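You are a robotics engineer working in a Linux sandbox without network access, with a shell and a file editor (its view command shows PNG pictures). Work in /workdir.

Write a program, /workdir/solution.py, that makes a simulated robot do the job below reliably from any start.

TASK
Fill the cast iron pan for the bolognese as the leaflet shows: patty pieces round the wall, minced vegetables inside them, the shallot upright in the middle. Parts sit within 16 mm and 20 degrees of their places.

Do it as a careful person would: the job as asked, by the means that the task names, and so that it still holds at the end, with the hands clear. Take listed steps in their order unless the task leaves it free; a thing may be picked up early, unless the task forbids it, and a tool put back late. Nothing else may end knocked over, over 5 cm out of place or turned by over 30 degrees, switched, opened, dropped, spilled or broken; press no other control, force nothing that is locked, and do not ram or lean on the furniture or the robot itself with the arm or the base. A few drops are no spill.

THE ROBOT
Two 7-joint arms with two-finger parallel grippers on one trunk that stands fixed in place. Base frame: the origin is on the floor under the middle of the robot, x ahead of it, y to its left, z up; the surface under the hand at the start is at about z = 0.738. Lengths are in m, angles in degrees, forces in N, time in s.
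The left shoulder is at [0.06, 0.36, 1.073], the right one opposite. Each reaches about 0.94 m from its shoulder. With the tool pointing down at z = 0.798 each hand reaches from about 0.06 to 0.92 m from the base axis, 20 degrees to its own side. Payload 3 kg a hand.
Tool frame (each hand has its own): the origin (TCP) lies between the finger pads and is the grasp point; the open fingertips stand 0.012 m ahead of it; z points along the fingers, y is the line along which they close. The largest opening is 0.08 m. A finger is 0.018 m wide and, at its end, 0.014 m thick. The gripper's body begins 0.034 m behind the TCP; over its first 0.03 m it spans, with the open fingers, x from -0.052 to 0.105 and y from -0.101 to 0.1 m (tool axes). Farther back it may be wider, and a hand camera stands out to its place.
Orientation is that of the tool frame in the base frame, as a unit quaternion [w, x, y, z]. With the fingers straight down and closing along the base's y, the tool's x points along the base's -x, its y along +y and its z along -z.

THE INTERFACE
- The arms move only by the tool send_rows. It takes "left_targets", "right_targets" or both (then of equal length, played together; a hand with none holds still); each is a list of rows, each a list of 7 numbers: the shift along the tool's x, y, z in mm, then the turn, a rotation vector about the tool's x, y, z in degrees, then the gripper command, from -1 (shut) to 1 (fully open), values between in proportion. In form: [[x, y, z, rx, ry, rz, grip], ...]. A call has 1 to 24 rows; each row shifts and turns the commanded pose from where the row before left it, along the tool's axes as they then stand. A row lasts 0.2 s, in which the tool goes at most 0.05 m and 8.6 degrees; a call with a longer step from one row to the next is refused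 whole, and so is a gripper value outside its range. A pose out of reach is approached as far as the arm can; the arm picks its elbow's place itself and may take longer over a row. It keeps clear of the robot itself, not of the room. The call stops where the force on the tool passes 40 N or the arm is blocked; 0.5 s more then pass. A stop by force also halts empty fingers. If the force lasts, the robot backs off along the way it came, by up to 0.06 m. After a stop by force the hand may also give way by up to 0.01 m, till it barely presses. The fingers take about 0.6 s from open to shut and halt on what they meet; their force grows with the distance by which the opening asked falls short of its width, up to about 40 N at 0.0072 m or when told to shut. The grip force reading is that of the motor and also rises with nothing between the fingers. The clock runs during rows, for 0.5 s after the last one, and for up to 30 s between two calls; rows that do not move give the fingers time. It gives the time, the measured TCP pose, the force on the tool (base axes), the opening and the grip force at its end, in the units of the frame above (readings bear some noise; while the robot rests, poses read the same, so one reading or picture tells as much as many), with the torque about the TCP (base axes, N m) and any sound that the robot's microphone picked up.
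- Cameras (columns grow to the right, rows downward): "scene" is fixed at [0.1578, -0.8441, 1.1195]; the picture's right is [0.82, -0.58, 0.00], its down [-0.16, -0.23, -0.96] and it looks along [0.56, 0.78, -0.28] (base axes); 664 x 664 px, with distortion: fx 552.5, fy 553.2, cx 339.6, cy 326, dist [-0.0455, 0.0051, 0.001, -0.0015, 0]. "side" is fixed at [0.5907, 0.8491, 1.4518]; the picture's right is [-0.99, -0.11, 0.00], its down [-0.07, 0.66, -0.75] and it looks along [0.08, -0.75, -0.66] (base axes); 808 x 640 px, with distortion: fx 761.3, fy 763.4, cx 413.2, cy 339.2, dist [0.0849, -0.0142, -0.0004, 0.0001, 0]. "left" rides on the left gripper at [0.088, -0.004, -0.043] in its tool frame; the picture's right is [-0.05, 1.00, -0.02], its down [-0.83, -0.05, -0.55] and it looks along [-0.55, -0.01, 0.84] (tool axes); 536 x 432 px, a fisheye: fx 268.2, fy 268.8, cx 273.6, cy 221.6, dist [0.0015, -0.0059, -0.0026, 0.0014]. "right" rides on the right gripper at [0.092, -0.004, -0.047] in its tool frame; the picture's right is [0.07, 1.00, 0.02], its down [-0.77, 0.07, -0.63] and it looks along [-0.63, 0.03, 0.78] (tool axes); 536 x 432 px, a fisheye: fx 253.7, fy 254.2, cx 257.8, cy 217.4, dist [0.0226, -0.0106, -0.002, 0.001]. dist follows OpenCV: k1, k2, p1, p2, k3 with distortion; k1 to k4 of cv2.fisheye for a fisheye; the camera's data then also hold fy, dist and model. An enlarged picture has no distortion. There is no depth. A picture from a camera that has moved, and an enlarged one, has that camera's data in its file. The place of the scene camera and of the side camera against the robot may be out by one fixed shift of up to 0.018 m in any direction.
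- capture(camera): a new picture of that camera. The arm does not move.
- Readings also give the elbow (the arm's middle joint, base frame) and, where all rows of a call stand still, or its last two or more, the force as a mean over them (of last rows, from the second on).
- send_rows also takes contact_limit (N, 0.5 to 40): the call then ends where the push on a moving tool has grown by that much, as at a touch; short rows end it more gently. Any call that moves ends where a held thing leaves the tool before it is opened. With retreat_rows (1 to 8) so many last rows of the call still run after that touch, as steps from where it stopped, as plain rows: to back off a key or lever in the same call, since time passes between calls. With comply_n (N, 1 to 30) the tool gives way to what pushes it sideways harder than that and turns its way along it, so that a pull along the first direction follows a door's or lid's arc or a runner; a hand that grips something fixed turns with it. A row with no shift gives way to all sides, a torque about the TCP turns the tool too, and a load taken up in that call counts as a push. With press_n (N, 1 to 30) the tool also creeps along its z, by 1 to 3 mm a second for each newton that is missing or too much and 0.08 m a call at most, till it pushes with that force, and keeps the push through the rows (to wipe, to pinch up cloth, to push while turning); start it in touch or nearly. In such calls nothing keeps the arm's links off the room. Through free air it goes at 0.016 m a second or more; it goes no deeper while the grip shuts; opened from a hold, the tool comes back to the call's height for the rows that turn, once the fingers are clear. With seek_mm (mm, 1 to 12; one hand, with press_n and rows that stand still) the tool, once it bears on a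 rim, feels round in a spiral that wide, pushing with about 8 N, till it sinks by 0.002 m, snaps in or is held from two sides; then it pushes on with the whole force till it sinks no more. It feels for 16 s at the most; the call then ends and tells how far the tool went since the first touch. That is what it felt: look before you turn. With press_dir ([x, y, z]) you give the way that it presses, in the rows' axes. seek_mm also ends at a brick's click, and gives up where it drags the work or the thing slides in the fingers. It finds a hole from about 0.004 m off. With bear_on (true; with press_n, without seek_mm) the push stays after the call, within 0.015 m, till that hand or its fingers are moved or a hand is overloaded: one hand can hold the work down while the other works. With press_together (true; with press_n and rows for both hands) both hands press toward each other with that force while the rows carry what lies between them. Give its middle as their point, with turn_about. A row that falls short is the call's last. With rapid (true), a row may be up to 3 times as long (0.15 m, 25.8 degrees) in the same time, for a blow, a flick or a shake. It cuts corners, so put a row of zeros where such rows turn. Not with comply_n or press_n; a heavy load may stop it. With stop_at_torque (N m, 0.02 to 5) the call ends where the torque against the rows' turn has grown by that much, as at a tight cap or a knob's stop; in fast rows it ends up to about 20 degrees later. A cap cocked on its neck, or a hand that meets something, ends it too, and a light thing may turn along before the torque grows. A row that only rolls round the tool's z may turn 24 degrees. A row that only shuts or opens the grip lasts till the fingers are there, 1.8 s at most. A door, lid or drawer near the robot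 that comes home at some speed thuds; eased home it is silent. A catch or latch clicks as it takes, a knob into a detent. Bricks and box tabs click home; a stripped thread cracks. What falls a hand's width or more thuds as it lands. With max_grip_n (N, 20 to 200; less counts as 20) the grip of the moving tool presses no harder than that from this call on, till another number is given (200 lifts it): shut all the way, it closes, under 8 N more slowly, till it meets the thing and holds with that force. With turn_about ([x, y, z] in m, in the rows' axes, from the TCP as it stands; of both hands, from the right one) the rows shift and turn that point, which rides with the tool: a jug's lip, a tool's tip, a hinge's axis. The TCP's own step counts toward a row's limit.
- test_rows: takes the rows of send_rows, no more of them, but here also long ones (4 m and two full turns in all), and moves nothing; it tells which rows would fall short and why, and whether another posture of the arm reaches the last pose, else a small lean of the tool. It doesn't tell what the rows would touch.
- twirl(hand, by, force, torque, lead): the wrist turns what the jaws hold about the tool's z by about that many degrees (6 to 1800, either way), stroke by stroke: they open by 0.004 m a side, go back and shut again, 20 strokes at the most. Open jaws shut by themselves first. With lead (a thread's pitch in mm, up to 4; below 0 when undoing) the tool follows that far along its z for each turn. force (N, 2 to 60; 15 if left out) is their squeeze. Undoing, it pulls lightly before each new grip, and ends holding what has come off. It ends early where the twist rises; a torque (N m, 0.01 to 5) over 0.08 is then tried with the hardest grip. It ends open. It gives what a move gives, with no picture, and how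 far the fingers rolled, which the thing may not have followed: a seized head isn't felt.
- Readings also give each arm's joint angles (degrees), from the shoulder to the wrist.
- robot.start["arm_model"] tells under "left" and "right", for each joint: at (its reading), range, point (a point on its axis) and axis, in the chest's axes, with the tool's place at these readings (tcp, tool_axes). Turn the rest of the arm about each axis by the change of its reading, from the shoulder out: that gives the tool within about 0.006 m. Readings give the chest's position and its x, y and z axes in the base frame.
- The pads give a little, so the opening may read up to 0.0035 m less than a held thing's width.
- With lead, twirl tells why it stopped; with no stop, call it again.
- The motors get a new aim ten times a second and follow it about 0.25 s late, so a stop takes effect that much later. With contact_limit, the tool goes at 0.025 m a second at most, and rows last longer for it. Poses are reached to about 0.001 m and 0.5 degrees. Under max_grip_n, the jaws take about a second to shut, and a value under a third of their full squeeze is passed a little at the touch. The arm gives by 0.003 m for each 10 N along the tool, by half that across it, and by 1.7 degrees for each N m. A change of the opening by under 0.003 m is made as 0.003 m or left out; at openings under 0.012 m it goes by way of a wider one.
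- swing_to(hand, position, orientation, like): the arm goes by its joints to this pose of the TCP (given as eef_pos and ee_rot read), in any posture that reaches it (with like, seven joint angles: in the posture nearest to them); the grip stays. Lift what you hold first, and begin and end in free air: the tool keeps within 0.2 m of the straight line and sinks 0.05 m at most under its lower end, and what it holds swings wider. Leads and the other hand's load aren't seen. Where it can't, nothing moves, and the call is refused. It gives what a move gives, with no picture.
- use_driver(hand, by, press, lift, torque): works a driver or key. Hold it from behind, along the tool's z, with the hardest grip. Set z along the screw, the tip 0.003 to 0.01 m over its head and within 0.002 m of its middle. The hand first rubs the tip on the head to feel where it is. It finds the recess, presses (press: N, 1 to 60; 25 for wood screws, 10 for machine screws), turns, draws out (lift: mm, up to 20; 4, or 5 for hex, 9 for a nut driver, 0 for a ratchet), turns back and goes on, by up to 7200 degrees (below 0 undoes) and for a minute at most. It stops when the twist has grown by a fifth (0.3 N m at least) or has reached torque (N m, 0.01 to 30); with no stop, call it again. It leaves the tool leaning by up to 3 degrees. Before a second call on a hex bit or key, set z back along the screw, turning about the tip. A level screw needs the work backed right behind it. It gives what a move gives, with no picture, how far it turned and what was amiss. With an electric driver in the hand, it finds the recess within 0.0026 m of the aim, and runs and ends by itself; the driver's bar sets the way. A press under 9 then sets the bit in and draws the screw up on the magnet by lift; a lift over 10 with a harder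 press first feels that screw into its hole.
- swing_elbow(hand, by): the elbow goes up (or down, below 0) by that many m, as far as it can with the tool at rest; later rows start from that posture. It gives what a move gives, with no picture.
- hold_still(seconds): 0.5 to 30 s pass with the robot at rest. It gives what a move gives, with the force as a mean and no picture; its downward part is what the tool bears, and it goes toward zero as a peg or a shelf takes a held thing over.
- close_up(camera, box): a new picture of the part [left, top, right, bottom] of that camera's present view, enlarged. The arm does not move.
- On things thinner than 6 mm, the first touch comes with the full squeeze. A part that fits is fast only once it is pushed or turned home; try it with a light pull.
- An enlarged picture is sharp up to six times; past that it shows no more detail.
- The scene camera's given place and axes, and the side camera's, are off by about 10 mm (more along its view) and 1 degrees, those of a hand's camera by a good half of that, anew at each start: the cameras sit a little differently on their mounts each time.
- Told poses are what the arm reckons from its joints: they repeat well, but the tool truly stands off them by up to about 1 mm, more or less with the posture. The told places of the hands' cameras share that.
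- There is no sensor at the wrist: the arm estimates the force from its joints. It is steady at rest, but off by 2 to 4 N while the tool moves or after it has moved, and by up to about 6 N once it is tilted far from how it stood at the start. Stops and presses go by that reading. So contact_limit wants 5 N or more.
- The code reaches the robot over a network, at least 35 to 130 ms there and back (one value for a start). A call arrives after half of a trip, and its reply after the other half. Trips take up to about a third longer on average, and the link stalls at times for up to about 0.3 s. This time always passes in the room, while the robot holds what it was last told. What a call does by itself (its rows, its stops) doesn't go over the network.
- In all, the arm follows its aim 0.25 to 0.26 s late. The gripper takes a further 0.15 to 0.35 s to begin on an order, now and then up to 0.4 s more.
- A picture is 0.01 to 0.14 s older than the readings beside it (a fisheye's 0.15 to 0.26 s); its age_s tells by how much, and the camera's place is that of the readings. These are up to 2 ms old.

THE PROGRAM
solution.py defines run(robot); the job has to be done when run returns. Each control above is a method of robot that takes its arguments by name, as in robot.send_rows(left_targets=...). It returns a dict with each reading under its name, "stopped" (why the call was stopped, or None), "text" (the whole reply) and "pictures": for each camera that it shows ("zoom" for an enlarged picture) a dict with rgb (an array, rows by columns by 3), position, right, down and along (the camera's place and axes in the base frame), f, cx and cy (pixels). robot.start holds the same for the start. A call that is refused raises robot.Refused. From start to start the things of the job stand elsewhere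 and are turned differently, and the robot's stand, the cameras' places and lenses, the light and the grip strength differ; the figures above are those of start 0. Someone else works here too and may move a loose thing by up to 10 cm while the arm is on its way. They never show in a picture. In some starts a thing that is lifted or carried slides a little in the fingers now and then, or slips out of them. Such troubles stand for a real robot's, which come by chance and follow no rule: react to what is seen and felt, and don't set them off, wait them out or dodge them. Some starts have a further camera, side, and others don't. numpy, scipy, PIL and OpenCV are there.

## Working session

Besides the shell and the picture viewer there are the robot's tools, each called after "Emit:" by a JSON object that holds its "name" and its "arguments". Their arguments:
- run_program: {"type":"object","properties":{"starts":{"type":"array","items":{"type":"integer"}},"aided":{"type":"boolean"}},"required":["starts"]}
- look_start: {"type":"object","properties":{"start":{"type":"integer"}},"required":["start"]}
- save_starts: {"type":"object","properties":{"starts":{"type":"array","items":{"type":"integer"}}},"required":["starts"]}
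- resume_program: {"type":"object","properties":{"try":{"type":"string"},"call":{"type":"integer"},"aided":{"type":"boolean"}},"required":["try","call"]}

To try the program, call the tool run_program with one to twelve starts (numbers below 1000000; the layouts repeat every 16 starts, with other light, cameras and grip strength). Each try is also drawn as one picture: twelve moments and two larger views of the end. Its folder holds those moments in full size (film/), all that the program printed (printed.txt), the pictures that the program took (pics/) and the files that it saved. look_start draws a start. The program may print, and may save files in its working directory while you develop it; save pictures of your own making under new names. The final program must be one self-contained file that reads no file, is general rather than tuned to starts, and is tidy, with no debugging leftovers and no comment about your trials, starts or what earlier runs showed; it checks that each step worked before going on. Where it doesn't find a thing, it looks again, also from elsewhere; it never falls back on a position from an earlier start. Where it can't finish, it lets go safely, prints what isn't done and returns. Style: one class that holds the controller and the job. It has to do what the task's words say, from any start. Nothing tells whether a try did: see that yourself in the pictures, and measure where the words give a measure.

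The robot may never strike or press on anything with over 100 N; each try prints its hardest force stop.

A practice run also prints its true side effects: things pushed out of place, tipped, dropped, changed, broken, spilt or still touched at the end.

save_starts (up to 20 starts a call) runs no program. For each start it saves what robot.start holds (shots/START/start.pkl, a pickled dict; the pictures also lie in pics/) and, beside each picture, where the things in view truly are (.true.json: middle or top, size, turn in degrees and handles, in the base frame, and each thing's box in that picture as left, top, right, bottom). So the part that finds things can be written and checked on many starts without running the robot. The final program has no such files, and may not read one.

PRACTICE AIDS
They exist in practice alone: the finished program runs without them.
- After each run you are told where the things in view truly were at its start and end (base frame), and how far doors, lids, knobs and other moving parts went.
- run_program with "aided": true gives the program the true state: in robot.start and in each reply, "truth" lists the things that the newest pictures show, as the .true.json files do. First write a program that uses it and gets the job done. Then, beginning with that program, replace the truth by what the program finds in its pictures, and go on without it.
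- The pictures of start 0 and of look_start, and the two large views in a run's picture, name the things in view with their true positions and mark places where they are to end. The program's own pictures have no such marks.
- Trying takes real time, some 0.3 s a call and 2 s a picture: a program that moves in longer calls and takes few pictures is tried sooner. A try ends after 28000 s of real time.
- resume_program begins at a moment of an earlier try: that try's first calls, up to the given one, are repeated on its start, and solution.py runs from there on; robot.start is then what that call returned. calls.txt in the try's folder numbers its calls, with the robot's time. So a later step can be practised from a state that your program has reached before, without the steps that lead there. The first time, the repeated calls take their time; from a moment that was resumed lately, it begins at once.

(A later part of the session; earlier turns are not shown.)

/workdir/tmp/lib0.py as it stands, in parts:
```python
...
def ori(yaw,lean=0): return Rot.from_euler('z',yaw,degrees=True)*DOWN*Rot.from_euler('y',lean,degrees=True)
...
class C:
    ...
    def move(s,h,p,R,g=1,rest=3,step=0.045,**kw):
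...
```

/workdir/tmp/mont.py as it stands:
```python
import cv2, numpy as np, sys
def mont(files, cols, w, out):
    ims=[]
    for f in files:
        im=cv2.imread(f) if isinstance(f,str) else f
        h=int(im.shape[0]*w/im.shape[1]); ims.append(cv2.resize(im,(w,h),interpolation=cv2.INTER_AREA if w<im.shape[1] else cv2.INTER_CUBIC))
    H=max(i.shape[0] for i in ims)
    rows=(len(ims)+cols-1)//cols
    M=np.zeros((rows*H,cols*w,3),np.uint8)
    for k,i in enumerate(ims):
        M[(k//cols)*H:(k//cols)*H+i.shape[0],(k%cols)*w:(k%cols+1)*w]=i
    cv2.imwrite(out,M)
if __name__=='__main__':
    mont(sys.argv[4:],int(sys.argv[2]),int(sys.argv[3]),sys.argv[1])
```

```bash
cd /workdir; for s in 3 32; do echo == $s; cut -c1-230 runs/013_start$s/log.txt; done; grep -n -i "stop" runs/013_start3/calls.txt | head; sed -n 1,5p runs/013_start3/calls.txt | cut -c1-200
```

```text
== 3
right 7 patty piece [40. 40. 23.] None
  light [(42, 42.0, 0.0), (41, 41.0, 0.0), (40, 40.0, 0.0), (39, 39.3, 1.4)]
   carry ([-0.1, 0.2, 9.7], 0) ([0.1, -0.3, 9.5], 0) ([0.2, -0.3, 10.2], 0) (39.4, 1.6) None
  wedge 1 (38.3, 0.0) [(38.3, 0.1, -0.3), (38.3, 0.1, -1.1), (38.4, 0.5, 0.7), (38.6, 0.9, 1.3), (38.6, 1.1, 1.6), (38.7, 1.6, 2.0)]
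   carry ([1.0, -0.2, 9.9], 0) ([0.3, -0.5, 10.4], 0) ([0.7, -0.4, 10.4], 0) (38.7, 1.7) None
  wedge 2 (37.7, 0.0) [(37.7, 0.1, 1.9), (37.7, 0.1, 0.6), (37.8, 0.2, 1.4), (34.0, 20.1, 3.4), (37.7, 0.0, -0.4), (37.7, 0.0, 0.4)]
   NOT LIFTED ([1.7, -1.2, 9.1], 0) ([1.7, -1.0, 109.4], 0) (37.7, 0.0)
right 3 patty piece [40. 40. 23.] None
  light [(42, 42.7, 0.0), (41, 41.7, 0.0), (40, 40.7, 0.0), (39, 39.7, 0.0), (38, 37.3, 3.7)]
   carry ([-0.4, 0.3, 9.2], 0) ([-0.8, 0.0, 9.0], 0) ([-0.2, 0.1, 9.1], 0) (37.3, 3.7) None
  wedge 1 (37.3, 0.0) [(37.3, 0.1, 0.3), (37.3, 0.0, 1.0), (37.6, 1.0, 3.2), (38.0, 1.8, 6.0), (38.2, 3.0, 3.0), (38.0, 1.8, 2.6)]
   carry ([0.2, 0.3, 10.3], 0) ([0.5, 0.2, 10.4], 0) ([0.4, -0.1, 14.6], 0) (38.0, 2.0) None
  wedge 2 (35.9, 0.0) [(35.9, 0.1, -0.4), (35.9, 0.0, -0.6), (36.4, 1.5, 4.5), (36.7, 2.3, 7.4), (36.9, 3.9, 11.5), (37.0, 3.8, 16.3)]
   NOT LIFTED ([1.3, -0.1, 18.8], 0) ([0.9, -0.4, 50.5], 0) (35.9, 0.1)
right 1 patty piece [40. 40. 23.] None
  light [(42, 41.9, 0.1), (41, 40.9, 0.0), (40, 39.9, 0.1), (39, 39.2, 0.6)]
   carry ([-0.1, 0.3, 8.8], 0) ([0.3, 0.4, 9.2], 0) ([0.7, -0.1, 8.9], 0) (39.2, 0.9) None
  wedge 1 (38.2, 0.2) [(38.2, 0.1, 0.4), (38.2, 0.1, -0.2), (38.4, 0.5, 0.8), (38.8, 2.4, 6.0), (38.7, 2.0, 10.9), (38.5, 1.2, 1.4)]
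   carry ([0.5, -0.3, 9.3], 0) ([0.3, -0.4, 9.4], 0) ([0.1, -0.1, 9.6], 0) (38.5, 1.0) None
  wedge 2 (37.6, 0.1) [(37.6, 0.0, 0.0), (37.6, 0.1, 0.6), (37.8, 0.4, 1.8), (37.3, 0.1, 1.0), (37.3, 0.1, 1.6), (37.3, 0.1, 0.3)]
   NOT LIFTED ([0.9, -1.1, 9.0], 0) ([1.4, -1.0, 109.4], 0) (37.3, 0.1)
left 14 minced carrot portion [30. 30. 21.] None
  light [(32, 32.0, 0.0), (31, 31.0, 0.1), (30, 30.1, 0.2), (29, 29.3, 0.9)]
   carry ([0.1, -0.6, 8.8], 0) ([0.7, -0.2, 9.2], 0) ([0.6, -0.2, 9.4], 0) (29.3, 1.0) None
  wedge 1 (28.3, 0.1) [(28.3, 0.0, -1.3), (28.6, 0.8, 0.4), (28.7, 1.0, 1.0), (28.7, 1.4, 1.9), (28.8, 1.7, 2.4), (28.7, 1.2, 1.4)]
   NOT LIFTED ([0.3, -0.8, 9.7], 0) ([0.8, -0.6, 33.7], 0) (28.8, 0.4)
  wedge 2 (27.8, 0.1) [(27.8, 0.0, -0.6), (27.8, 0.0, -0.5), (27.8, 0.1, -0.8), (27.8, 0.1, -0.2), (27.8, 0.0, -0.2), (27.8, 0.1, -0.5)]
   NOT LIFTED ([-44.2, -72.5, 6.2], 90) ([-44.1, -72.4, 106.3], 90) (27.8, 0.0)
left 10 patty piece [40. 40. 23.] None
  light [(42, 42.8, 0.0), (41, 41.8, 0.0), (40, 40.8, 0.1), (39, 39.8, 0.0), (38, 37.6, 4.1)]
   carry ([0.2, -0.8, 8.9], 0) ([-0.3, -0.4, 9.3], 0) ([0.0, 0.1, 9.0], 0) (37.6, 4.3) None
  wedge 1 (37.6, 0.1) [(37.6, 0.0, -0.5), (37.6, 0.0, -0.1), (37.6, 1.9, 1.8), (38.0, 2.4, 5.5), (38.0, 2.6, 3.3), (37.8, 2.1, 3.4)]
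   carry ([0.5, -0.7, 10.0], 0) ([1.3, -0.9, 10.2], 0) ([0.8, -0.5, 10.1], 0) (37.8, 2.0) None
  wedge 2 (36.9, 0.1) [(36.9, 0.0, -1.3), (36.9, 0.1, -0.9), (36.7, 1.5, 2.2), (37.0, 2.7, 5.6), (37.0, 2.7, 11.1), (37.2, 3.2, 15.3)]
   NOT LIFTED ([2.4, -0.8, 20.1], 0) ([2.3, -0.5, 59.0], 0) (36.2, 0.1)
left 8 patty piece [40. 40. 23.] None
  light [(42, 42.2, 0.0), (41, 41.3, 0.1), (40, 40.3, 0.1), (39, 39.5, 0.8)]
   carry ([0.3, -0.8, 9.0], 0) ([0.3, 0.2, 9.1], 0) ([-0.2, -0.7, 9.7], 0) (39.5, 0.5) None
  wedge 1 (38.5, 0.0) [(38.5, 0.1, 0.0), (38.5, 0.0, 0.6), (38.8, 0.8, 2.8), (38.7, 2.3, 6.7), (38.6, 2.0, 11.0), (38.8, 2.7, 4.2)]
   carry ([1.3, -0.3, 11.7], 0) ([1.4, -0.4, 10.3], 0) ([1.2, 0.3, 10.7], 0) (38.6, 2.3) None
  wedge 2 (37.6, 0.1) [(37.6, 0.1, -0.3), (37.6, 0.0, 0.6), (37.7, 2.0, 3.0), (37.8, 2.3, 7.5), (38.2, 3.9, 12.1), (38.0, 2.3, 4.1)]
   carry ([2.2, 0.3, 11.9], 0) ([1.5, 0.2, 10.4], 0) ([1.5, 0.2, 10.6], 0) (37.7, 2.0) None
left 4 patty piece [40. 40. 23.] None
  light [(42, 42.7, 0.0), (41, 41.7, 0.1), (40, 40.7, 0.0), (39, 39.8, 0.0), (38, 37.3, 3.9)]
   carry ([0.8, -0.1, 9.1], 0) ([0.9, 0.1, 9.6], 0) ([0.9, -0.5, 9.3], 0) (37.2, 3.9) None
  wedge 1 (37.2, 0.1) [(37.2, 0.0, -1.7), (37.2, 0.1, -1.2), (37.6, 0.9, 1.7), (38.0, 3.0, 6.2), (38.0, 3.1, 2.1), (38.0, 2.0, 2.6)]
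   carry ([1.3, -0.7, 10.1], 0) ([1.9, -1.1, 10.4], 0) ([1.1, -1.0, 10.0], 0) (37.8, 1.7) None
  wedge 2 (36.9, 0.1) [(36.9, 0.1, -1.3), (36.9, 0.0, -0.1), (35.9, 2.2, 3.8), (36.3, 3.2, 8.1), (36.3, 3.6, 12.7), (36.5, 1.8, 16.1)]
   NOT LIFTED ([4.0, -1.8, 19.1], 9) ([2.4, 0.1, 42.2], 1) (35.6, 0.0)
== 32
right 13 minced onion portion [32. 32. 22.] None
  light [(34, 34.0, 0.1), (33, 32.9, 0.0), (32, 32.1, 0.1), (31, 31.1, 0.5)]
   carry ([-0.5, -0.2, 8.5], 0) ([-1.2, 0.1, 8.4], 0) ([-0.9, 0.1, 8.5], 0) (31.1, 0.3) None
  wedge 1 (30.0, 0.0) [(30.2, 0.5, 0.1), (30.5, 1.8, 3.3), (30.2, 0.6, 0.8), (30.2, 0.2, 0.5), (30.2, 0.6, -0.8), (30.2, 0.2, -1.0)]
   carry ([-0.6, -0.2, 8.7], 0) ([-0.6, 0.1, 8.8], 0) ([-0.3, 0.4, 9.4], 0) (30.2, 0.5) None
  wedge 2 (29.4, 0.0) [(29.7, 0.3, -0.2), (29.2, 0.1, -0.6), (29.2, 0.2, 4.5), (29.2, 0.5, 7.9), (29.2, 0.2, 10.7), (29.4, 0.7, 13.8)]
   NOT LIFTED ([-0.1, 1.7, 22.2], 1) ([-1.5, 1.2, 113.7], 0) (29.2, 0.1)
right 9 patty piece [43. 43. 24.] None
  light [(45, 45.1, 0.1), (44, 44.0, 0.1), (43, 43.2, 0.0), (42, 42.1, 0.1), (41, 41.6, 1.2)]
   carry ([0.1, 0.5, 9.1], 0) ([-0.3, 0.4, 8.9], 0) ([-0.1, 0.5, 9.0], 0) (41.6, 1.3) None
  wedge 1 (40.5, 0.0) [(40.5, 0.1, -0.7), (40.5, 0.9, 0.6), (39.4, 2.6, 0.2), (40.8, 2.0, 9.2), (41.0, 3.4, 3.9), (40.8, 2.5, 4.3)]
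   carry ([0.4, 0.0, 10.0], 0) ([-0.0, 0.3, 10.0], 0) ([-0.2, -0.1, 9.9], 0) (40.8, 2.8) None
  wedge 2 (38.9, 0.0) [(38.9, 0.0, -0.2), (38.9, 0.6, 1.2), (39.2, 0.8, 5.1), (39.4, 1.4, 9.2), (39.7, 2.9, 14.4), (40.0, 4.8, 16.6)]
   NOT LIFTED ([2.5, -0.1, 20.1], 0) ([2.0, -0.6, 80.2], 0) (38.9, 0.1)
right 3 patty piece [43. 43. 24.] None
  light [(45, 45.1, 0.2), (44, 44.0, 0.2), (43, 42.9, 0.0), (42, 42.1, 0.9)]
   carry ([0.1, 0.6, 9.9], 0) ([0.6, 0.2, 9.9], 0) ([0.0, 0.3, 9.9], 0) (42.1, 0.5) None
  wedge 1 (41.0, 0.0) [(41.0, 0.1, 0.3), (41.0, 0.1, 0.4), (41.3, 1.0, 2.5), (41.6, 2.1, 2.1), (41.6, 1.2, 3.1), (41.3, 0.9, 2.4)]
   carry ([-0.2, -0.2, 9.6], 0) ([0.6, 0.3, 9.3], 0) ([-0.1, 0.1, 9.5], 0) (41.3, 1.4) None
  wedge 2 (40.5, 0.0) [(40.5, 0.2, -0.3), (40.5, 0.1, 0.2), (40.8, 0.7, 2.4), (41.0, 4.6, 2.9), (40.5, 1.7, 0.5), (40.5, 1.9, 2.0)]
   carry ([0.2, -0.3, 11.9], 0) ([0.1, 0.1, 12.4], 0) ([1.0, 0.3, 12.3], 0) (40.5, 2.4) None
right 1 patty piece [43. 43. 24.] None
  light [(45, 45.6, 0.1), (44, 44.6, 0.1), (43, 43.5, 0.1), (42, 42.4, 1.0)]
   carry ([0.0, 0.3, 8.8], 0) ([-0.1, 0.2, 15.4], 1) ([-9.2, -81.2, 107.8], 180) (42.4, 0.2) None
  wedge 1 (41.6, 0.2) [(41.6, 0.0, -0.8), (41.6, 0.0, 0.0), (41.6, 0.1, 0.7), (41.6, 0.1, 1.3), (41.6, 0.0, 1.8), (41.6, 0.0, 1.4)]
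   NOT LIFTED ([-8.7, -80.8, 8.2], 180) ([-9.4, -80.6, 108.1], 180) (41.6, 0.1)
  wedge 2 (40.5, 0.0) [(40.5, 0.0, -1.1), (40.5, 0.1, 0.2), (40.5, 0.0, 1.0), (40.5, 0.0, 0.5), (40.5, 0.1, 1.0), (40.5, 0.0, 1.6)]
   NOT LIFTED ([-8.8, -80.9, 8.1], 180) ([-8.8, -81.5, 108.5], 180) (40.5, 0.1)
left 10 patty piece [43. 43. 24.] None
  light [(45, 45.1, 0.1), (44, 44.0, 0.1), (43, 42.9, 0.1), (42, 42.1, 1.0)]
   carry ([-0.1, 0.1, 8.3], 0) ([-0.5, 0.1, 8.3], 0) ([0.4, -0.4, 8.1], 0) (42.1, 0.0) None
  wedge 1 (41.0, 0.1) [(41.0, 0.0, 0.1), (41.0, 0.0, 1.3), (41.3, 0.2, 3.2), (41.3, 1.6, 6.2), (41.8, 3.9, 4.4), (41.6, 1.4, 3.8)]
   carry ([-0.2, -0.1, 9.4], 0) ([1.0, 0.1, 9.5], 0) ([0.4, -0.6, 9.4], 0) (41.6, 1.6) None
  wedge 2 (40.5, 0.1) [(40.5, 0.1, 1.0), (40.5, 0.1, 1.2), (40.8, 2.0, 4.3), (40.2, 1.7, 9.8), (40.5, 1.7, 12.5), (40.8, 2.7, 17.7)]
   NOT LIFTED ([1.7, -0.1, 17.8], 1) ([2.3, -1.2, 80.3], 0) (40.0, 0.0)
left 8 patty piece [43. 43. 24.] None
  light [(45, 45.6, 0.0), (44, 44.6, 0.0), (43, 43.5, 0.1), (42, 42.7, 0.0), (41, 41.6, 1.2)]
   carry ([0.8, -0.1, 8.9], 0) ([1.4, -0.4, 8.7], 0) ([1.4, -0.8, 8.8], 0) (41.6, 0.6) None
  wedge 1 (40.8, 0.1) [(40.8, 0.0, 0.8), (40.8, 0.0, 1.3), (40.8, 0.2, 3.3), (40.5, 1.4, 3.5), (40.5, 1.0, 4.0), (40.5, 1.1, 3.3)]
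   carry ([1.5, -0.9, 9.1], 0) ([1.8, -0.0, 9.2], 0) ([1.4, -0.6, 8.8], 0) (40.5, 1.6) None
  wedge 2 (39.4, 0.0) [(39.4, 0.0, 1.6), (39.4, 0.2, 1.7), (39.7, 1.6, 3.8), (39.7, 2.3, 6.1), (39.7, 1.8, 11.5), (39.7, 2.4, 15.8)]
   NOT LIFTED ([1.8, -0.2, 17.9], 0) ([1.2, -0.2, 51.5], 0) (39.2, 0.1)
left 6 patty piece [43. 43. 24.] None
  light [(45, 45.9, 0.0), (44, 44.8, 0.0), (43, 42.9, 0.0), (42, 42.9, 0.0), (41, 41.3, 1.1)]
   carry ([0.4, 0.5, 9.9], 0) ([0.4, 0.3, 10.1], 0) ([0.6, -0.1, 10.0], 0) (41.3, 1.1) None
  wedge 1 (40.2, 0.0) [(40.2, 0.0, 0.8), (40.2, 0.1, 0.1), (40.5, 0.4, 1.8), (40.5, 1.2, 5.6), (40.8, 1.6, 10.6), (41.0, 3.0, 7.4)]
   carry ([0.1, -0.3, 12.4], 0) ([0.6, 0.6, 11.1], 0) ([0.3, -0.2, 12.0], 0) (40.8, 2.3) None
  wedge 2 (39.7, 0.1) [(39.7, 0.0, 0.3), (39.7, 0.1, 1.3), (39.2, 1.5, 4.4), (39.4, 2.8, 8.1), (39.7, 3.2, 12.4), (39.7, 4.0, 19.0)]
   NOT LIFTED ([0.6, -0.9, 17.3], 1) ([1.1, -0.2, 48.9], 0) (38.9, 0.2)
1 1.1 s hold_still
2 4.1 s send_rows
3 5.3 s send_rows
4 7.0 s send_rows
5 8.1 s hold_still
```

```bash
cd /workdir; for s in 48 5; do echo == $s; grep -A1 -B1 light runs/013_start$s/log.txt | grep -v '^--' | cut -c1-200; done
```

```text
== 48
right 13 minced onion portion [32. 32. 22.] None
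  light [(34, 34.1, 0.1), (33, 33.0, 0.0), (32, 31.9, 0.1), (31, 31.2, 0.2), (30, 30.8, 1.1)]
   carry ([-0.4, -0.0, 9.6], 0) ([-0.4, -0.1, 9.6], 0) ([0.0, 0.3, 9.3], 0) (30.6, 1.0) None
right 9 patty piece [43. 43. 24.] None
  light [(45, 45.8, 0.1), (44, 44.7, 0.0), (43, 43.8, 0.0), (42, 42.9, 0.0), (41, 40.7, 2.9)]
   carry ([0.1, -0.4, 8.9], 0) ([0.2, -0.2, 8.6], 0) ([0.0, 0.0, 8.8], 0) (40.7, 3.2) None
right 3 patty piece [43. 43. 24.] None
  light [(45, 45.1, 0.0), (44, 44.2, 0.1), (43, 43.1, 0.0), (42, 42.5, 0.2), (41, 38.9, 16.0)]
   NOT LIFTED ([0.6, -0.1, 8.8], 0) ([0.7, -0.0, 109.3], 0) (41.8, 0.1)
right 1 patty piece [43. 43. 24.] None
  light [(45, 45.3, 0.0), (44, 44.2, 0.1), (43, 43.3, 0.0), (42, 42.5, 1.0)]
   carry ([0.1, -0.0, 8.5], 0) ([0.7, 0.1, 8.9], 0) ([-0.1, -0.2, 8.3], 0) (42.5, 0.4) None
left 10 patty piece [43. 43. 24.] None
  light [(45, 45.1, 0.1), (44, 44.0, 0.0), (43, 42.9, 0.1), (42, 42.2, 0.7)]
   carry ([-1.1, -0.4, 8.8], 0) ([-0.8, -0.1, 8.6], 0) ([-0.5, 0.1, 8.5], 0) (42.2, 0.7) None
left 8 patty piece [43. 43. 24.] None
  light [(45, 45.8, 0.0), (44, 44.9, 0.0), (43, 43.8, 0.1), (42, 42.9, 0.1), (41, 40.3, 2.9)]
   carry ([-0.3, 0.1, 9.7], 0) ([0.1, -0.1, 9.5], 0) ([-0.1, 0.0, 9.6], 0) (40.3, 2.7) None
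left 6 patty piece [43. 43. 24.] None
  light [(45, 45.1, 0.1), (44, 44.0, 0.1), (43, 43.1, 0.0), (42, 42.2, 0.6)]
   carry ([-0.4, 0.1, 8.3], 0) ([-0.4, -0.6, 8.1], 0) ([-0.0, -0.1, 8.5], 0) (42.2, 0.0) None
== 5
right 12 minced celery portion [29. 29. 21.] None
  light [(31, 31.0, 0.0), (30, 30.1, 0.1), (29, 29.1, 0.7)]
   carry ([-0.3, 0.1, 8.5], 0) ([-0.3, 0.2, 8.9], 0) ([0.1, -0.2, 8.8], 0) (29.1, 0.2) None
right 7 patty piece [39. 39. 23.] None
  light [(41, 41.5, 0.1), (40, 40.3, 0.0), (39, 39.4, 0.1), (38, 38.7, 0.4), (37, 38.1, 5.0)]
   carry ([-0.8, 0.2, 9.1], 0) ([-0.8, 0.1, 13.4], 0) ([-6.3, -0.5, 20.4], 0) (37.5, 0.1) stopped in row 8 (right hand): the force on the tool passed its limit at 64 N (the readings are from after the
right 5 patty piece [39. 39. 23.] None
  light [(41, 41.8, 0.0), (40, 40.9, 0.0), (39, 39.7, 0.1), (38, 36.6, 15.7)]
   NOT LIFTED ([0.3, -0.2, 8.7], 0) ([-0.3, 0.5, 109.8], 0) (38.7, 0.1)
right 3 patty piece [39. 39. 23.] None
  light [(41, 41.2, 0.1), (40, 40.0, 0.1), (39, 39.1, 0.2), (38, 38.7, 1.0)]
   carry ([-0.7, -0.8, 9.2], 0) ([0.1, -1.0, 8.4], 0) ([-0.2, 0.1, 9.3], 0) (38.7, 1.1) None
left 11 minced carrot portion [29. 29. 21.] None
  light [(31, 31.0, 0.1), (30, 30.1, 0.1), (29, 29.5, 0.5)]
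   carry ([0.5, -0.4, 9.3], 0) ([0.9, -0.2, 9.0], 0) ([1.3, 0.1, 9.3], 0) (29.5, 0.4) None
left 8 patty piece [39. 39. 23.] None
  light [(41, 41.5, 0.0), (40, 40.3, 0.0), (39, 39.4, 0.1), (38, 38.4, 0.8)]
   NOT LIFTED ([0.0, -0.4, 8.8], 0) ([14.0, -31.2, 109.5], 0) (38.4, 0.1)
left 6 patty piece [39. 39. 23.] None
  light [(41, 41.8, 0.0), (40, 40.6, 0.0), (39, 39.7, 0.1), (38, 38.7, 0.1), (37, 36.6, 3.0)]
   carry ([-0.2, -0.5, 9.1], 0) ([-0.5, 0.4, 8.8], 0) ([-0.4, -0.2, 8.6], 0) (36.6, 3.1) None
left 4 patty piece [39. 39. 23.] None
  light [(41, 41.8, 0.2), (40, 40.6, 0.1), (39, 39.7, 0.1), (38, 38.7, 0.3), (37, 36.9, 17.3)]
   carry ([0.3, -0.6, 9.2], 0) ([0.5, -0.4, 9.1], 0) ([0.6, -0.2, 10.2], 0) (33.8, 12.0) None
```

```bash
cd /workdir; cat tmp/lib0.py > solution.py; cat >> solution.py <<'E'
def run(robot):
    c=C(robot); out=open('log.txt','w')
    def P(*a): print(*a,file=out,flush=True)
    G={'left':1,'right':1}
    def setw(h,w):
        G[h]=round(w/40-1,6)
        c.s=robot.send_rows(**{h+'_targets':[[0,0,0,0,0,0,G[h]]]})
        return round(c.s[h+'_gripper_width']*1000,1),c.s[h+'_finger_force']
    h='right'
    for o in(-0.4,0.4):
        seq=[]
        for d in np.arange(0.9,2.5,0.2):
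            setw(h,50); a=setw(h,45+o); b=setw(h,45-d); seq.append((round(float(d),1),a[0],b[0]))
        P('air',o,seq)
    seq=[]
    for k in range(12): c.s=robot.hold_still(seconds=0.5); seq.append((c.s['right_gripper_width'],c.s['right_finger_force']))
    P('rest',seq); P(c.s['text'][:1500])
    def test(h,i,R):
        for k in range(3):
            c.s=robot.hold_still(seconds=0.5); t=c.s['truth'][i]; p=np.array(t['centre'])+[0,0,0.009]; size=t['size'][0]*1000
            w0=round(size)+14
            if k==0: c.move(h,p+[0,0,0.1],R,g=G[h]); setw(h,w0)
            c.move(h,p+[0,0,0.035],R,g=G[h])
        if t.get('tilt',0)>3 or clear(c.s['truth'],i,R)<0.004: P('skip',i); c.move(h,p+[0,0,0.12],R,g=G[h]); return
        c.move(h,p,R,g=G[h],step=0.005,contact_limit=6)
        P(h,i,t['name'],np.round(np.array(t['size'])*1000,1),c.s['stopped'])
        w=round(size)+1; n=0
        while n<5:
            setw(h,w+7); a=setw(h,w+3); b=setw(h,a[0]-2.05)
            f=[]
            for k in range(3): c.s=robot.hold_still(seconds=0.5); f.append(c.s[h+'_finger_force'])
            P('   ',w,a,b,f,c.s[h+'_gripper_width'])
            if max(f+[b[1]])>8 or w<size-5: break
            if n or np.mean(f)>0.5: n+=1
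            if n in(0,3): w-=1
        setw(h,w0); c.move(h,p+[0,0,0.12],R,g=G[h])
    def clear(T,i,R):
        p=np.array(T[i]['centre']); m=1
        for sg in(1,-1):
            f=p+R.apply([0,sg*(T[i]['size'][0]/2+0.014),0])
            for j,t in enumerate(T):
                if j not in(0,i): m=min(m,np.linalg.norm((f-t['centre'])[:2])-t['size'][0]/2-0.012)
            f=p+R.apply([0,sg*0.1,0]); m=min(m,np.linalg.norm((f-T[0]['centre'])[:2])-0.2)
        return m
    for h,sy in(('right',-0.36),('left',0.36)):
        n={'p':0,'m':1}
        for i in range(15,0,-1):
            T=c.s['truth']; t=T[i]; p=np.array(t['centre'])
            if (p[1]>T[0]['centre'][1])!=(sy>0) or np.hypot(p[0]-0.06,p[1]-sy)>0.74 or t.get('tilt',0)>3 or p[0]>0.78: continue
            if n[t['name'][0]]>=2: continue
            y=max(range(-45,46,15),key=lambda y:min(clear(T,i,ori(y)),0.02)-abs(y)*1e-5)
            if clear(T,i,ori(y))<0.005: continue
            n[t['name'][0]]+=1; test(h,i,ori(y))
        c.move(h,[0.45,sy,1.0],ori(0),g=G[h])
E
```

```text
(no output)
```

Emit:
{"name": "run_program", "arguments": {"starts": [32,48,5], "aided": true}}

```text
start 32: the program ran to its end; ended at 395 s after 339 calls; force stops 0; side effects: none; picture: runs/014_start32/film.png
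truly, at the start (base frame, m): cast iron pan middle [0.706, 0.001, 0.768], turned -88.0 degrees; patty piece middle [0.676, -0.286, 0.76], turned 136.0 degrees; patty piece middle [0.632, 0.413, 0.755], turned -105.0 degrees; patty piece middle [0.55, -0.251, 0.76], turned -131.0 degrees; patty piece middle [0.641, 0.331, 0.76], turned 45.0 degrees; patty piece middle [0.822, -0.355, 0.76], turned 151.0 degrees; patty piece middle [0.624, 0.263, 0.76], turned -9.0 degrees; patty piece middle [0.783, -0.475, 0.75], turned -161.0 degrees; patty piece middle [0.739, 0.45, 0.76], turned 69.0 degrees; patty piece middle [0.682, -0.412, 0.76], turned -92.0 degrees; patty piece middle [0.731, 0.291, 0.76], turned -134.0 degrees; minced carrot portion middle [0.684, -0.232, 0.759], turned -32.0 degrees; minced celery portion middle [0.915, 0.314, 0.759], turned -111.0 degrees; minced onion portion middle [0.607, -0.419, 0.759], turned -65.0 degrees; minced carrot portion middle [0.923, 0.416, 0.754], turned 1.0 degrees; minced celery portion middle [0.838, 0.167, 0.753], turned 89.0 degrees
truly, at the end (base frame, m): cast iron pan middle [0.706, 0.001, 0.768], turned -88.0 degrees; patty piece middle [0.676, -0.286, 0.76], turned 136.0 degrees; patty piece middle [0.631, 0.413, 0.755], turned -105.0 degrees; patty piece middle [0.55, -0.251, 0.76], turned -131.0 degrees; patty piece middle [0.641, 0.331, 0.76], turned 45.0 degrees; patty piece middle [0.822, -0.355, 0.76], turned 151.0 degrees; patty piece middle [0.624, 0.263, 0.76], turned -9.0 degrees; patty piece middle [0.783, -0.475, 0.75], turned -161.0 degrees; patty piece middle [0.738, 0.449, 0.76], turned 73.0 degrees; patty piece middle [0.682, -0.411, 0.76], turned -92.0 degrees; patty piece middle [0.731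, 0.291, 0.76], turned -134.0 degrees; minced carrot portion middle [0.684, -0.232, 0.759], turned -32.0 degrees; minced celery portion middle [0.915, 0.314, 0.759], turned -111.0 degrees; minced onion portion middle [0.607, -0.419, 0.759], turned -66.0 degrees; minced carrot portion middle [0.923, 0.416, 0.754], turned 0.0 degrees; minced celery portion middle [0.838, 0.167, 0.753], turned 89.0 degrees

start 48: the program ran to its end; ended at 387 s after 333 calls; force stops 0; side effects: none; picture: runs/014_start48/film.png
truly, at the start (base frame, m): cast iron pan middle [0.706, 0.001, 0.768], turned -88.0 degrees; patty piece middle [0.676, -0.286, 0.76], turned 136.0 degrees; patty piece middle [0.632, 0.413, 0.755], turned -105.0 degrees; patty piece middle [0.55, -0.251, 0.76], turned -131.0 degrees; patty piece middle [0.641, 0.331, 0.76], turned 45.0 degrees; patty piece middle [0.822, -0.355, 0.76], turned 151.0 degrees; patty piece middle [0.624, 0.263, 0.76], turned -9.0 degrees; patty piece middle [0.783, -0.475, 0.75], turned -161.0 degrees; patty piece middle [0.739, 0.45, 0.76], turned 69.0 degrees; patty piece middle [0.682, -0.412, 0.76], turned -92.0 degrees; patty piece middle [0.731, 0.291, 0.76], turned -134.0 degrees; minced carrot portion middle [0.684, -0.232, 0.759], turned -32.0 degrees; minced celery portion middle [0.915, 0.314, 0.759], turned -111.0 degrees; minced onion portion middle [0.607, -0.419, 0.759], turned -65.0 degrees; minced carrot portion middle [0.923, 0.416, 0.754], turned 1.0 degrees; minced celery portion middle [0.838, 0.167, 0.753], turned 89.0 degrees
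truly, at the end (base frame, m): cast iron pan middle [0.706, 0.001, 0.768], turned -88.0 degrees; patty piece middle [0.676, -0.286, 0.76], turned 136.0 degrees; patty piece middle [0.632, 0.413, 0.755], turned -105.0 degrees; patty piece middle [0.55, -0.251, 0.76], turned -131.0 degrees; patty piece middle [0.641, 0.331, 0.76], turned 45.0 degrees; patty piece middle [0.822, -0.355, 0.76], turned 151.0 degrees; patty piece middle [0.624, 0.263, 0.76], turned -9.0 degrees; patty piece middle [0.783, -0.475, 0.75], turned -161.0 degrees; patty piece middle [0.739, 0.45, 0.76], turned 70.0 degrees; patty piece middle [0.682, -0.412, 0.76], turned -92.0 degrees; patty piece middle [0.731, 0.291, 0.76], turned -134.0 degrees; minced carrot portion middle [0.684, -0.232, 0.759], turned -32.0 degrees; minced celery portion middle [0.915, 0.314, 0.759], turned -111.0 degrees; minced onion portion middle [0.607, -0.419, 0.759], turned -66.0 degrees; minced carrot portion middle [0.923, 0.416, 0.754], turned 1.0 degrees; minced celery portion middle [0.838, 0.167, 0.753], turned 89.0 degrees

start 5: the program ran to its end; ended at 445 s after 380 calls; force stops 0; side effects: none; picture: runs/014_start5/film.png
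truly, at the start (base frame, m): cast iron pan middle [0.669, -0.013, 0.766], turned -83.0 degrees; patty piece middle [0.847, -0.302, 0.759], turned -84.0 degrees; patty piece middle [0.535, 0.372, 0.759], turned -62.0 degrees; patty piece middle [0.704, -0.41, 0.759], turned 122.0 degrees; patty piece middle [0.514, 0.278, 0.759], turned -54.0 degrees; patty piece middle [0.656, -0.374, 0.759], turned 44.0 degrees; patty piece middle [0.554, 0.208, 0.759], turned -61.0 degrees; patty piece middle [0.615, -0.41, 0.759], turned -37.0 degrees; patty piece middle [0.647, 0.386, 0.759], turned 20.0 degrees; patty piece middle [0.891, -0.368, 0.759], turned 172.0 degrees; patty piece middle [0.639, 0.204, 0.759], turned -118.0 degrees; minced carrot portion middle [0.743, 0.426, 0.758], turned 3.0 degrees; minced celery portion middle [0.703, -0.332, 0.758], turned 83.0 degrees; minced onion portion middle [0.727, -0.225, 0.758], turned -59.0 degrees; minced carrot portion middle [0.8, 0.415, 0.758], turned 105.0 degrees; minced celery portion middle [0.789, 0.234, 0.758], turned 174.0 degrees
truly, at the end (base frame, m): cast iron pan middle [0.669, -0.013, 0.766], turned -83.0 degrees; patty piece middle [0.847, -0.302, 0.759], turned -84.0 degrees; patty piece middle [0.535, 0.372, 0.759], turned -62.0 degrees; patty piece middle [0.704, -0.41, 0.759], turned 122.0 degrees; patty piece middle [0.514, 0.278, 0.759], turned -54.0 degrees; patty piece middle [0.656, -0.374, 0.759], turned 45.0 degrees; patty piece middle [0.554, 0.208, 0.759], turned -61.0 degrees; patty piece middle [0.615, -0.41, 0.759], turned -37.0 degrees; patty piece middle [0.647, 0.386, 0.759], turned 18.0 degrees; patty piece middle [0.891, -0.368, 0.759], turned 172.0 degrees; patty piece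 middle [0.639, 0.204, 0.759], turned -118.0 degrees; minced carrot portion middle [0.743, 0.425, 0.758], turned 3.0 degrees; minced celery portion middle [0.703, -0.332, 0.758], turned 82.0 degrees; minced onion portion middle [0.727, -0.225, 0.758], turned -59.0 degrees; minced carrot portion middle [0.8, 0.415, 0.758], turned 105.0 degrees; minced celery portion middle [0.789, 0.234, 0.758], turned 174.0 degrees
```

```bash
cd /workdir; for s in 32 48 5; do echo == $s; grep -v '^[a-z_ ]*:' runs/014_start$s/log.txt | cut -c1-260; done
```

```text
== 32
air -0.4 [(0.9, 45.1, 45.1), (1.1, 45.1, 45.1), (1.3, 45.1, 45.1), (1.5, 45.1, 45.1), (1.7, 45.1, 45.1), (1.9, 45.1, 42.1), (2.1, 45.1, 42.1), (2.3, 45.1, 42.1)]
air 0.4 [(0.9, 45.1, 45.1), (1.1, 45.1, 45.1), (1.3, 45.1, 45.1), (1.5, 45.1, 45.1), (1.7, 45.1, 45.1), (1.9, 45.1, 42.1), (2.1, 45.1, 42.1), (2.3, 45.1, 42.1)]
rest [(0.0421, 0.1), (0.0421, 0.0), (0.0421, 0.0), (0.0421, 0.0), (0.0421, 0.1), (0.0421, 0.0), (0.0421, 0.1), (0.0421, 0.0), (0.0421, 0.0), (0.0421, 0.0), (0.0421, 0.0), (0.0421, 0.1)]
right 13 minced onion portion [32. 32. 22.] None
    33 (35.9, 0.0) (32.9, 0.1) [0.0, 0.1, 0.1] 0.0329
    32 (35.1, 0.1) (32.1, 0.0) [0.2, 0.1, 0.1] 0.0321
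    31 (34.0, 0.0) (31.3, 0.8) [0.7, 1.4, 0.7] 0.0313
    31 (34.3, 0.1) (31.3, 0.5) [1.1, 0.5, 0.9] 0.0313
    31 (34.3, 0.2) (31.6, 1.4) [0.8, 0.4, 0.5] 0.0316
    30 (32.4, 0.0) (29.7, 1.2) [1.4, 1.0, 1.4] 0.0297
    30 (32.7, 0.2) (30.0, 0.8) [0.8, 1.6, 0.9] 0.03
right 9 patty piece [43. 43. 24.] None
    44 (47.0, 0.0) (44.0, 0.0) [0.1, 0.0, 0.1] 0.044
    43 (46.2, 0.1) (43.2, 0.5) [0.1, 0.1, 0.1] 0.0432
    42 (45.1, 0.0) (42.1, 0.3) [0.1, 0.6, 0.9] 0.0421
    42 (45.1, 0.1) (42.4, 0.7) [0.4, 0.7, 0.1] 0.0424
    42 (45.4, 0.1) (42.4, 0.5) [0.5, 0.7, 0.4] 0.0424
    41 (44.6, 0.2) (41.6, 1.0) [1.3, 0.8, 0.7] 0.0416
    41 (43.7, 0.0) (41.3, 1.5) [2.2, 2.0, 1.6] 0.0413
right 3 patty piece [43. 43. 24.] None
    44 (47.3, 0.1) (44.3, 0.1) [0.1, 0.1, 0.0] 0.0443
    43 (46.2, 0.1) (43.2, 0.1) [0.0, 0.0, 0.1] 0.0432
    42 (45.1, 0.1) (42.4, 1.1) [0.2, 0.6, 0.5] 0.0424
    41 (44.3, 0.1) (41.6, 1.0) [1.2, 1.0, 1.0] 0.0416
    41 (43.7, 0.1) (41.3, 2.2) [2.5, 2.3, 2.3] 0.0413
    41 (44.3, 0.2) (41.6, 1.2) [1.6, 1.2, 1.2] 0.0416
    40 (42.4, 0.0) (40.5, 3.8) [3.6, 4.2, 4.2] 0.0405
    40 (43.5, 0.0) (41.0, 2.0) [2.1, 2.3, 2.8] 0.041
left 10 patty piece [43. 43. 24.] None
    44 (47.0, 0.1) (44.0, 0.1) [0.0, 0.1, 0.0] 0.044
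    43 (45.9, 0.0) (42.9, 0.1) [0.1, 0.1, 0.1] 0.0429
    42 (45.1, 0.1) (42.1, 0.5) [1.1, 0.0, 0.5] 0.0421
    42 (45.1, 0.1) (42.4, 0.8) [0.6, 0.4, 0.6] 0.0421
    42 (45.4, 0.0) (42.4, 0.5) [0.2, 0.4, 0.3] 0.0424
    41 (44.3, 0.0) (41.6, 1.1) [1.6, 0.9, 1.4] 0.0416
    41 (43.7, 0.1) (41.3, 2.0) [2.1, 2.3, 1.8] 0.0413
left 8 patty piece [43. 43. 24.] None
    44 (47.3, 0.0) (44.3, 0.1) [0.0, 0.1, 0.0] 0.0443
    43 (46.2, 0.0) (43.2, 0.0) [0.1, 0.1, 0.0] 0.0432
    42 (45.1, 0.3) (42.1, 0.0) [0.1, 0.1, 0.0] 0.0421
    41 (44.3, 0.1) (41.6, 0.9) [0.8, 1.1, 0.7] 0.0416
    41 (43.5, 0.1) (40.8, 1.3) [1.4, 1.5, 1.1] 0.0408
    41 (44.0, 0.0) (41.3, 1.2) [0.9, 1.5, 1.4] 0.0413
    40 (43.2, 0.0) (40.5, 1.6) [1.4, 1.3, 1.8] 0.0405
    40 (42.7, 0.1) (40.2, 2.1) [2.5, 2.3, 2.5] 0.0402
== 48
air -0.4 [(0.9, 45.1, 45.1), (1.1, 45.1, 45.1), (1.3, 45.1, 45.1), (1.5, 45.1, 45.1), (1.7, 45.1, 45.1), (1.9, 45.1, 42.0), (2.1, 45.1, 42.0), (2.3, 45.1, 42.0)]
air 0.4 [(0.9, 45.1, 45.1), (1.1, 45.1, 45.1), (1.3, 45.1, 45.1), (1.5, 45.1, 45.1), (1.7, 45.1, 45.1), (1.9, 45.1, 42.0), (2.1, 45.1, 42.0), (2.3, 45.1, 42.0)]
rest [(0.042, 0.1), (0.042, 0.0), (0.042, 0.0), (0.042, 0.1), (0.042, 0.1), (0.042, 0.0), (0.042, 0.0), (0.042, 0.2), (0.042, 0.1), (0.042, 0.0), (0.042, 0.1), (0.042, 0.2)]
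right 13 minced onion portion [32. 32. 22.] None
    33 (36.1, 0.1) (33.0, 0.1) [0.1, 0.0, 0.0] 0.033
    32 (35.0, 0.0) (31.9, 0.0) [0.0, 0.2, 0.0] 0.0319
    31 (34.1, 0.0) (31.5, 1.0) [0.9, 1.1, 1.4] 0.0315
    31 (34.3, 0.0) (31.7, 0.8) [0.9, 1.1, 0.8] 0.0317
    31 (33.7, 0.1) (31.0, 1.7) [0.4, 1.0, 0.7] 0.031
    30 (33.0, 0.0) (30.6, 1.0) [0.7, 0.7, 0.8] 0.0306
    30 (32.6, 0.1) (30.1, 1.0) [1.1, 1.7, 1.2] 0.0299
right 9 patty piece [43. 43. 24.] None
    44 (47.1, 0.1) (44.0, 0.2) [0.1, 0.0, 0.0] 0.044
    43 (46.0, 0.1) (42.9, 0.1) [0.1, 0.0, 0.1] 0.0429
    42 (45.1, 0.1) (42.2, 0.1) [0.5, 0.7, 0.7] 0.0422
    42 (45.3, 0.0) (42.5, 0.2) [0.4, 0.1, 0.5] 0.0425
    42 (44.4, 0.1) (41.8, 0.9) [1.5, 1.0, 0.8] 0.0418
    41 (44.0, 0.1) (41.6, 1.8) [2.0, 1.9, 1.6] 0.0416
    41 (43.6, 0.0) (41.4, 1.7) [1.5, 2.5, 1.8] 0.0416
right 3 patty piece [43. 43. 24.] None
    44 (47.5, 0.1) (44.4, 0.0) [0.2, 0.0, 0.1] 0.0444
    43 (46.4, 0.0) (43.6, 0.0) [0.1, 0.0, 0.0] 0.0436
    42 (45.5, 0.0) (42.5, 0.0) [0.0, 0.1, 0.0] 0.0425
    41 (44.4, 0.0) (41.8, 0.7) [1.1, 0.5, 1.4] 0.0418
    41 (44.0, 0.1) (41.6, 1.5) [1.4, 1.4, 1.8] 0.0416
    41 (43.6, 0.0) (41.4, 1.1) [1.5, 1.9, 1.6] 0.0414
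    40 (43.3, 0.0) (41.4, 1.9) [2.3, 2.1, 2.3] 0.0414
    40 (43.3, 0.1) (41.4, 2.2) [2.4, 1.8, 2.0] 0.0414
left 10 patty piece [43. 43. 24.] None
    44 (47.1, 0.0) (44.0, 0.1) [0.0, 0.0, 0.0] 0.044
    43 (46.0, 0.1) (42.9, 0.1) [0.0, 0.0, 0.0] 0.0429
    42 (45.1, 0.1) (42.2, 0.7) [0.8, 0.9, 0.7] 0.0422
    42 (45.3, 0.1) (42.5, 0.8) [0.6, 0.7, 0.0] 0.0425
    42 (44.4, 0.1) (41.8, 1.3) [1.1, 1.0, 1.2] 0.0418
    41 (44.0, 0.1) (41.6, 1.7) [2.2, 2.2, 1.2] 0.0416
    41 (43.6, 0.0) (41.6, 1.4) [2.1, 2.0, 1.8] 0.0416
left 8 patty piece [43. 43. 24.] None
    44 (47.5, 0.0) (44.4, 0.0) [0.1, 0.2, 0.1] 0.0444
    43 (46.4, 0.0) (43.6, 0.0) [0.0, 0.1, 0.0] 0.0436
    42 (44.4, 0.1) (41.8, 0.4) [1.2, 0.9, 1.0] 0.0418
    42 (44.7, 0.0) (41.8, 0.3) [0.4, 0.0, 0.7] 0.0418
    42 (44.9, 0.1) (42.0, 0.0) [0.2, 0.1, 0.2] 0.042
    41 (44.0, 0.1) (41.4, 1.0) [0.9, 1.0, 1.1] 0.0414
    41 (44.4, 0.0) (41.8, 0.3) [0.7, 0.1, 0.4] 0.0418
== 5
air -0.4 [(0.9, 45.0, 45.0), (1.1, 45.0, 45.0), (1.3, 45.0, 45.0), (1.5, 45.0, 45.0), (1.7, 45.0, 45.0), (1.9, 45.0, 41.8), (2.1, 45.0, 41.8), (2.3, 45.0, 41.8)]
air 0.4 [(0.9, 45.0, 45.0), (1.1, 45.0, 45.0), (1.3, 45.0, 45.0), (1.5, 45.0, 45.0), (1.7, 45.0, 45.0), (1.9, 45.0, 41.8), (2.1, 45.0, 41.8), (2.3, 45.0, 41.8)]
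rest [(0.0418, 0.1), (0.0418, 0.1), (0.0418, 0.1), (0.0418, 0.0), (0.0418, 0.0), (0.0418, 0.1), (0.0418, 0.1), (0.0418, 0.1), (0.0418, 0.1), (0.0418, 0.1), (0.0418, 0.1), (0.0418, 0.1)]
right 12 minced celery portion [29. 29. 21.] None
    30 (32.9, 0.0) (30.1, 0.1) [0.0, 0.0, 0.0] 0.0301
    29 (31.9, 0.1) (29.1, 0.4) [0.6, 0.4, 0.4] 0.0291
    28 (31.3, 0.1) (28.5, 1.0) [0.5, 0.9, 0.6] 0.0285
    28 (30.7, 0.1) (28.2, 0.7) [1.0, 0.8, 0.8] 0.0282
    28 (31.0, 0.2) (28.5, 0.9) [0.8, 0.8, 1.0] 0.0285
    27 (29.5, 0.1) (27.3, 1.8) [2.0, 2.1, 1.9] 0.0273
    27 (30.4, 0.0) (27.9, 0.6) [2.0, 0.9, 0.7] 0.0279
right 7 patty piece [39. 39. 23.] None
    40 (42.8, 0.1) (40.0, 0.1) [0.0, 0.1, 0.0] 0.04
    39 (41.8, 0.1) (38.7, 0.0) [0.5, 0.0, 0.1] 0.0387
    38 (40.9, 0.1) (38.4, 1.0) [1.2, 0.7, 1.2] 0.0384
    38 (41.2, 0.1) (38.7, 0.4) [1.3, 0.4, 0.6] 0.0387
    38 (40.6, 0.0) (38.1, 1.4) [1.6, 0.9, 0.9] 0.0381
    37 (40.3, 0.1) (38.1, 1.5) [1.7, 1.6, 2.3] 0.0381
    37 (40.0, 0.0) (37.8, 1.4) [1.9, 1.5, 2.0] 0.0378
right 5 patty piece [39. 39. 23.] None
    40 (42.8, 0.0) (40.0, 0.1) [0.1, 0.1, 0.1] 0.04
    39 (41.8, 0.0) (38.7, 0.0) [0.0, 0.0, 0.0] 0.0387
    38 (40.9, 0.0) (38.1, 0.1) [0.5, 0.1, 0.1] 0.0381
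    37 (40.0, 0.1) (37.5, 1.0) [1.2, 1.1, 1.0] 0.0375
    37 (40.6, 0.0) (37.8, 1.0) [0.9, 1.0, 0.3] 0.0378
    37 (40.0, 0.1) (37.5, 0.5) [1.0, 1.4, 1.4] 0.0375
    36 (39.4, 0.0) (37.2, 1.6) [1.5, 1.7, 1.3] 0.0372
    36 (39.1, 0.1) (36.9, 1.5) [1.3, 1.6, 2.1] 0.0369
left 11 minced carrot portion [29. 29. 21.] None
    30 (32.9, 0.1) (30.1, 0.1) [0.1, 0.0, 0.0] 0.0301
    29 (31.9, 0.0) (29.5, 0.7) [0.6, 0.3, 1.0] 0.0295
    29 (32.2, 0.0) (29.5, 0.1) [0.2, 0.0, 0.5] 0.0295
    29 (32.5, 0.1) (29.5, 0.0) [0.1, 0.1, 0.1] 0.0295
    28 (31.3, 0.0) (28.8, 0.8) [0.8, 0.6, 0.1] 0.0288
    28 (30.7, 0.0) (28.2, 1.5) [1.1, 0.8, 0.8] 0.0282
left 8 patty piece [39. 39. 23.] None
    40 (43.1, 0.0) (40.3, 0.1) [0.0, 0.1, 0.1] 0.0403
    39 (42.2, 0.1) (39.1, 0.0) [0.2, 0.0, 0.1] 0.0391
    38 (41.2, 0.1) (38.4, 0.7) [0.1, 0.8, 0.8] 0.0384
    38 (40.6, 0.1) (38.1, 1.0) [1.0, 1.4, 0.7] 0.0381
    38 (41.2, 0.0) (38.4, 0.7) [0.9, 0.8, 0.6] 0.0384
    37 (40.6, 0.0) (38.1, 1.3) [0.9, 0.7, 1.0] 0.0381
    37 (40.0, 0.0) (37.8, 0.9) [1.6, 1.5, 1.4] 0.0378
left 6 patty piece [39. 39. 23.] None
    40 (42.8, 0.0) (39.7, 0.1) [0.0, 0.1, 0.1] 0.0397
    39 (41.8, 0.0) (38.7, 0.0) [0.2, 0.0, 0.0] 0.0387
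    38 (40.6, 0.1) (38.1, 1.1) [0.5, 0.5, 0.6] 0.0381
    38 (41.2, 0.2) (38.1, 0.1) [0.6, 0.2, 0.2] 0.0381
    38 (41.2, 0.1) (38.1, 0.0) [0.1, 0.1, 0.0] 0.0381
    37 (40.0, 0.1) (37.8, 1.3) [1.1, 0.8, 1.1] 0.0378
    37 (39.7, 0.0) (37.5, 1.7) [0.9, 1.6, 0.8] 0.0375
```

```bash
cd /workdir; python3 - <<'E'
import pickle,sys; sys.path.insert(0,'tmp')
from mont import mont
d=pickle.load(open('runs/004_start5/data.pkl','rb'))
for i,l in enumerate(d['log']):
    if l['zoom']: print(i,l['hand'],l['tag'],l['pic']['position'].round(2),l['pic']['along'].round(2),round(l['pic']['f']))
mont([l['pic']['rgb'][...,::-1] for l in d['log'] if l['zoom']][:16],4,400,'tmp/m.png')
print({k:v for k,v in d['log'][0]['pic'].items() if k!='rgb'})
E
```

```text
1 right v0 [ 0.51 -0.16  1.1 ] [ 0.38  0.19 -0.91] 283
3 right v1 [ 0.56 -0.35  1.12] [ 0.26  0.05 -0.97] 283
5 right v2 [ 0.56 -0.37  1.05] [ 0.25 -0.34 -0.91] 283
7 right v3 [ 0.64 -0.35  1.02] [ 0.57  0.05 -0.82] 283
9 right v4 [ 0.7  -0.42  1.1 ] [-0.05  0.25 -0.97] 283
11 right v5 [ 0.75 -0.28  1.08] [ 0.   -0.05 -1.  ] 283
13 right v6 [ 0.7  -0.35  1.06] [-0.41 -0.05 -0.91] 283
15 right pan [ 0.55 -0.06  1.12] [ 0.25  0.04 -0.97] 283
17 right leaf [ 0.63 -0.06  1.06] [ 0.82  0.05 -0.57] 447
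19 left v0 [0.5  0.14 1.11] [ 0.44 -0.18 -0.88] 253
21 left v1 [0.55 0.33 1.12] [ 0.32 -0.02 -0.95] 253
23 left v2 [0.56 0.34 1.06] [ 0.25  0.41 -0.88] 253
25 left v3 [0.63 0.33 1.03] [ 0.62 -0.02 -0.78] 253
27 left v4 [0.7 0.4 1.1] [-0.01 -0.31 -0.95] 253
29 left v5 [0.75 0.24 1.09] [-0.06  0.02 -1.  ] 253
31 left v6 [0.7  0.32 1.06] [-0.48  0.01 -0.88] 253
{'position': array([ 0.5084, -0.1567,  1.1044]), 'right': array([-0.3876,  0.9213,  0.0302]), 'down': array([0.8418, 0.3404, 0.419 ]), 'along': array([ 0.3757,  0.1879, -0.9075]), 'f': 260.2, 'cx': 273.0, 'cy': 220.6, 'fy': 260.7, 'dist': array([ 0.0461, -0.0271,  0.0014,  0.0017]), 'model': 'fisheye', 'age_s': 0.209}
```

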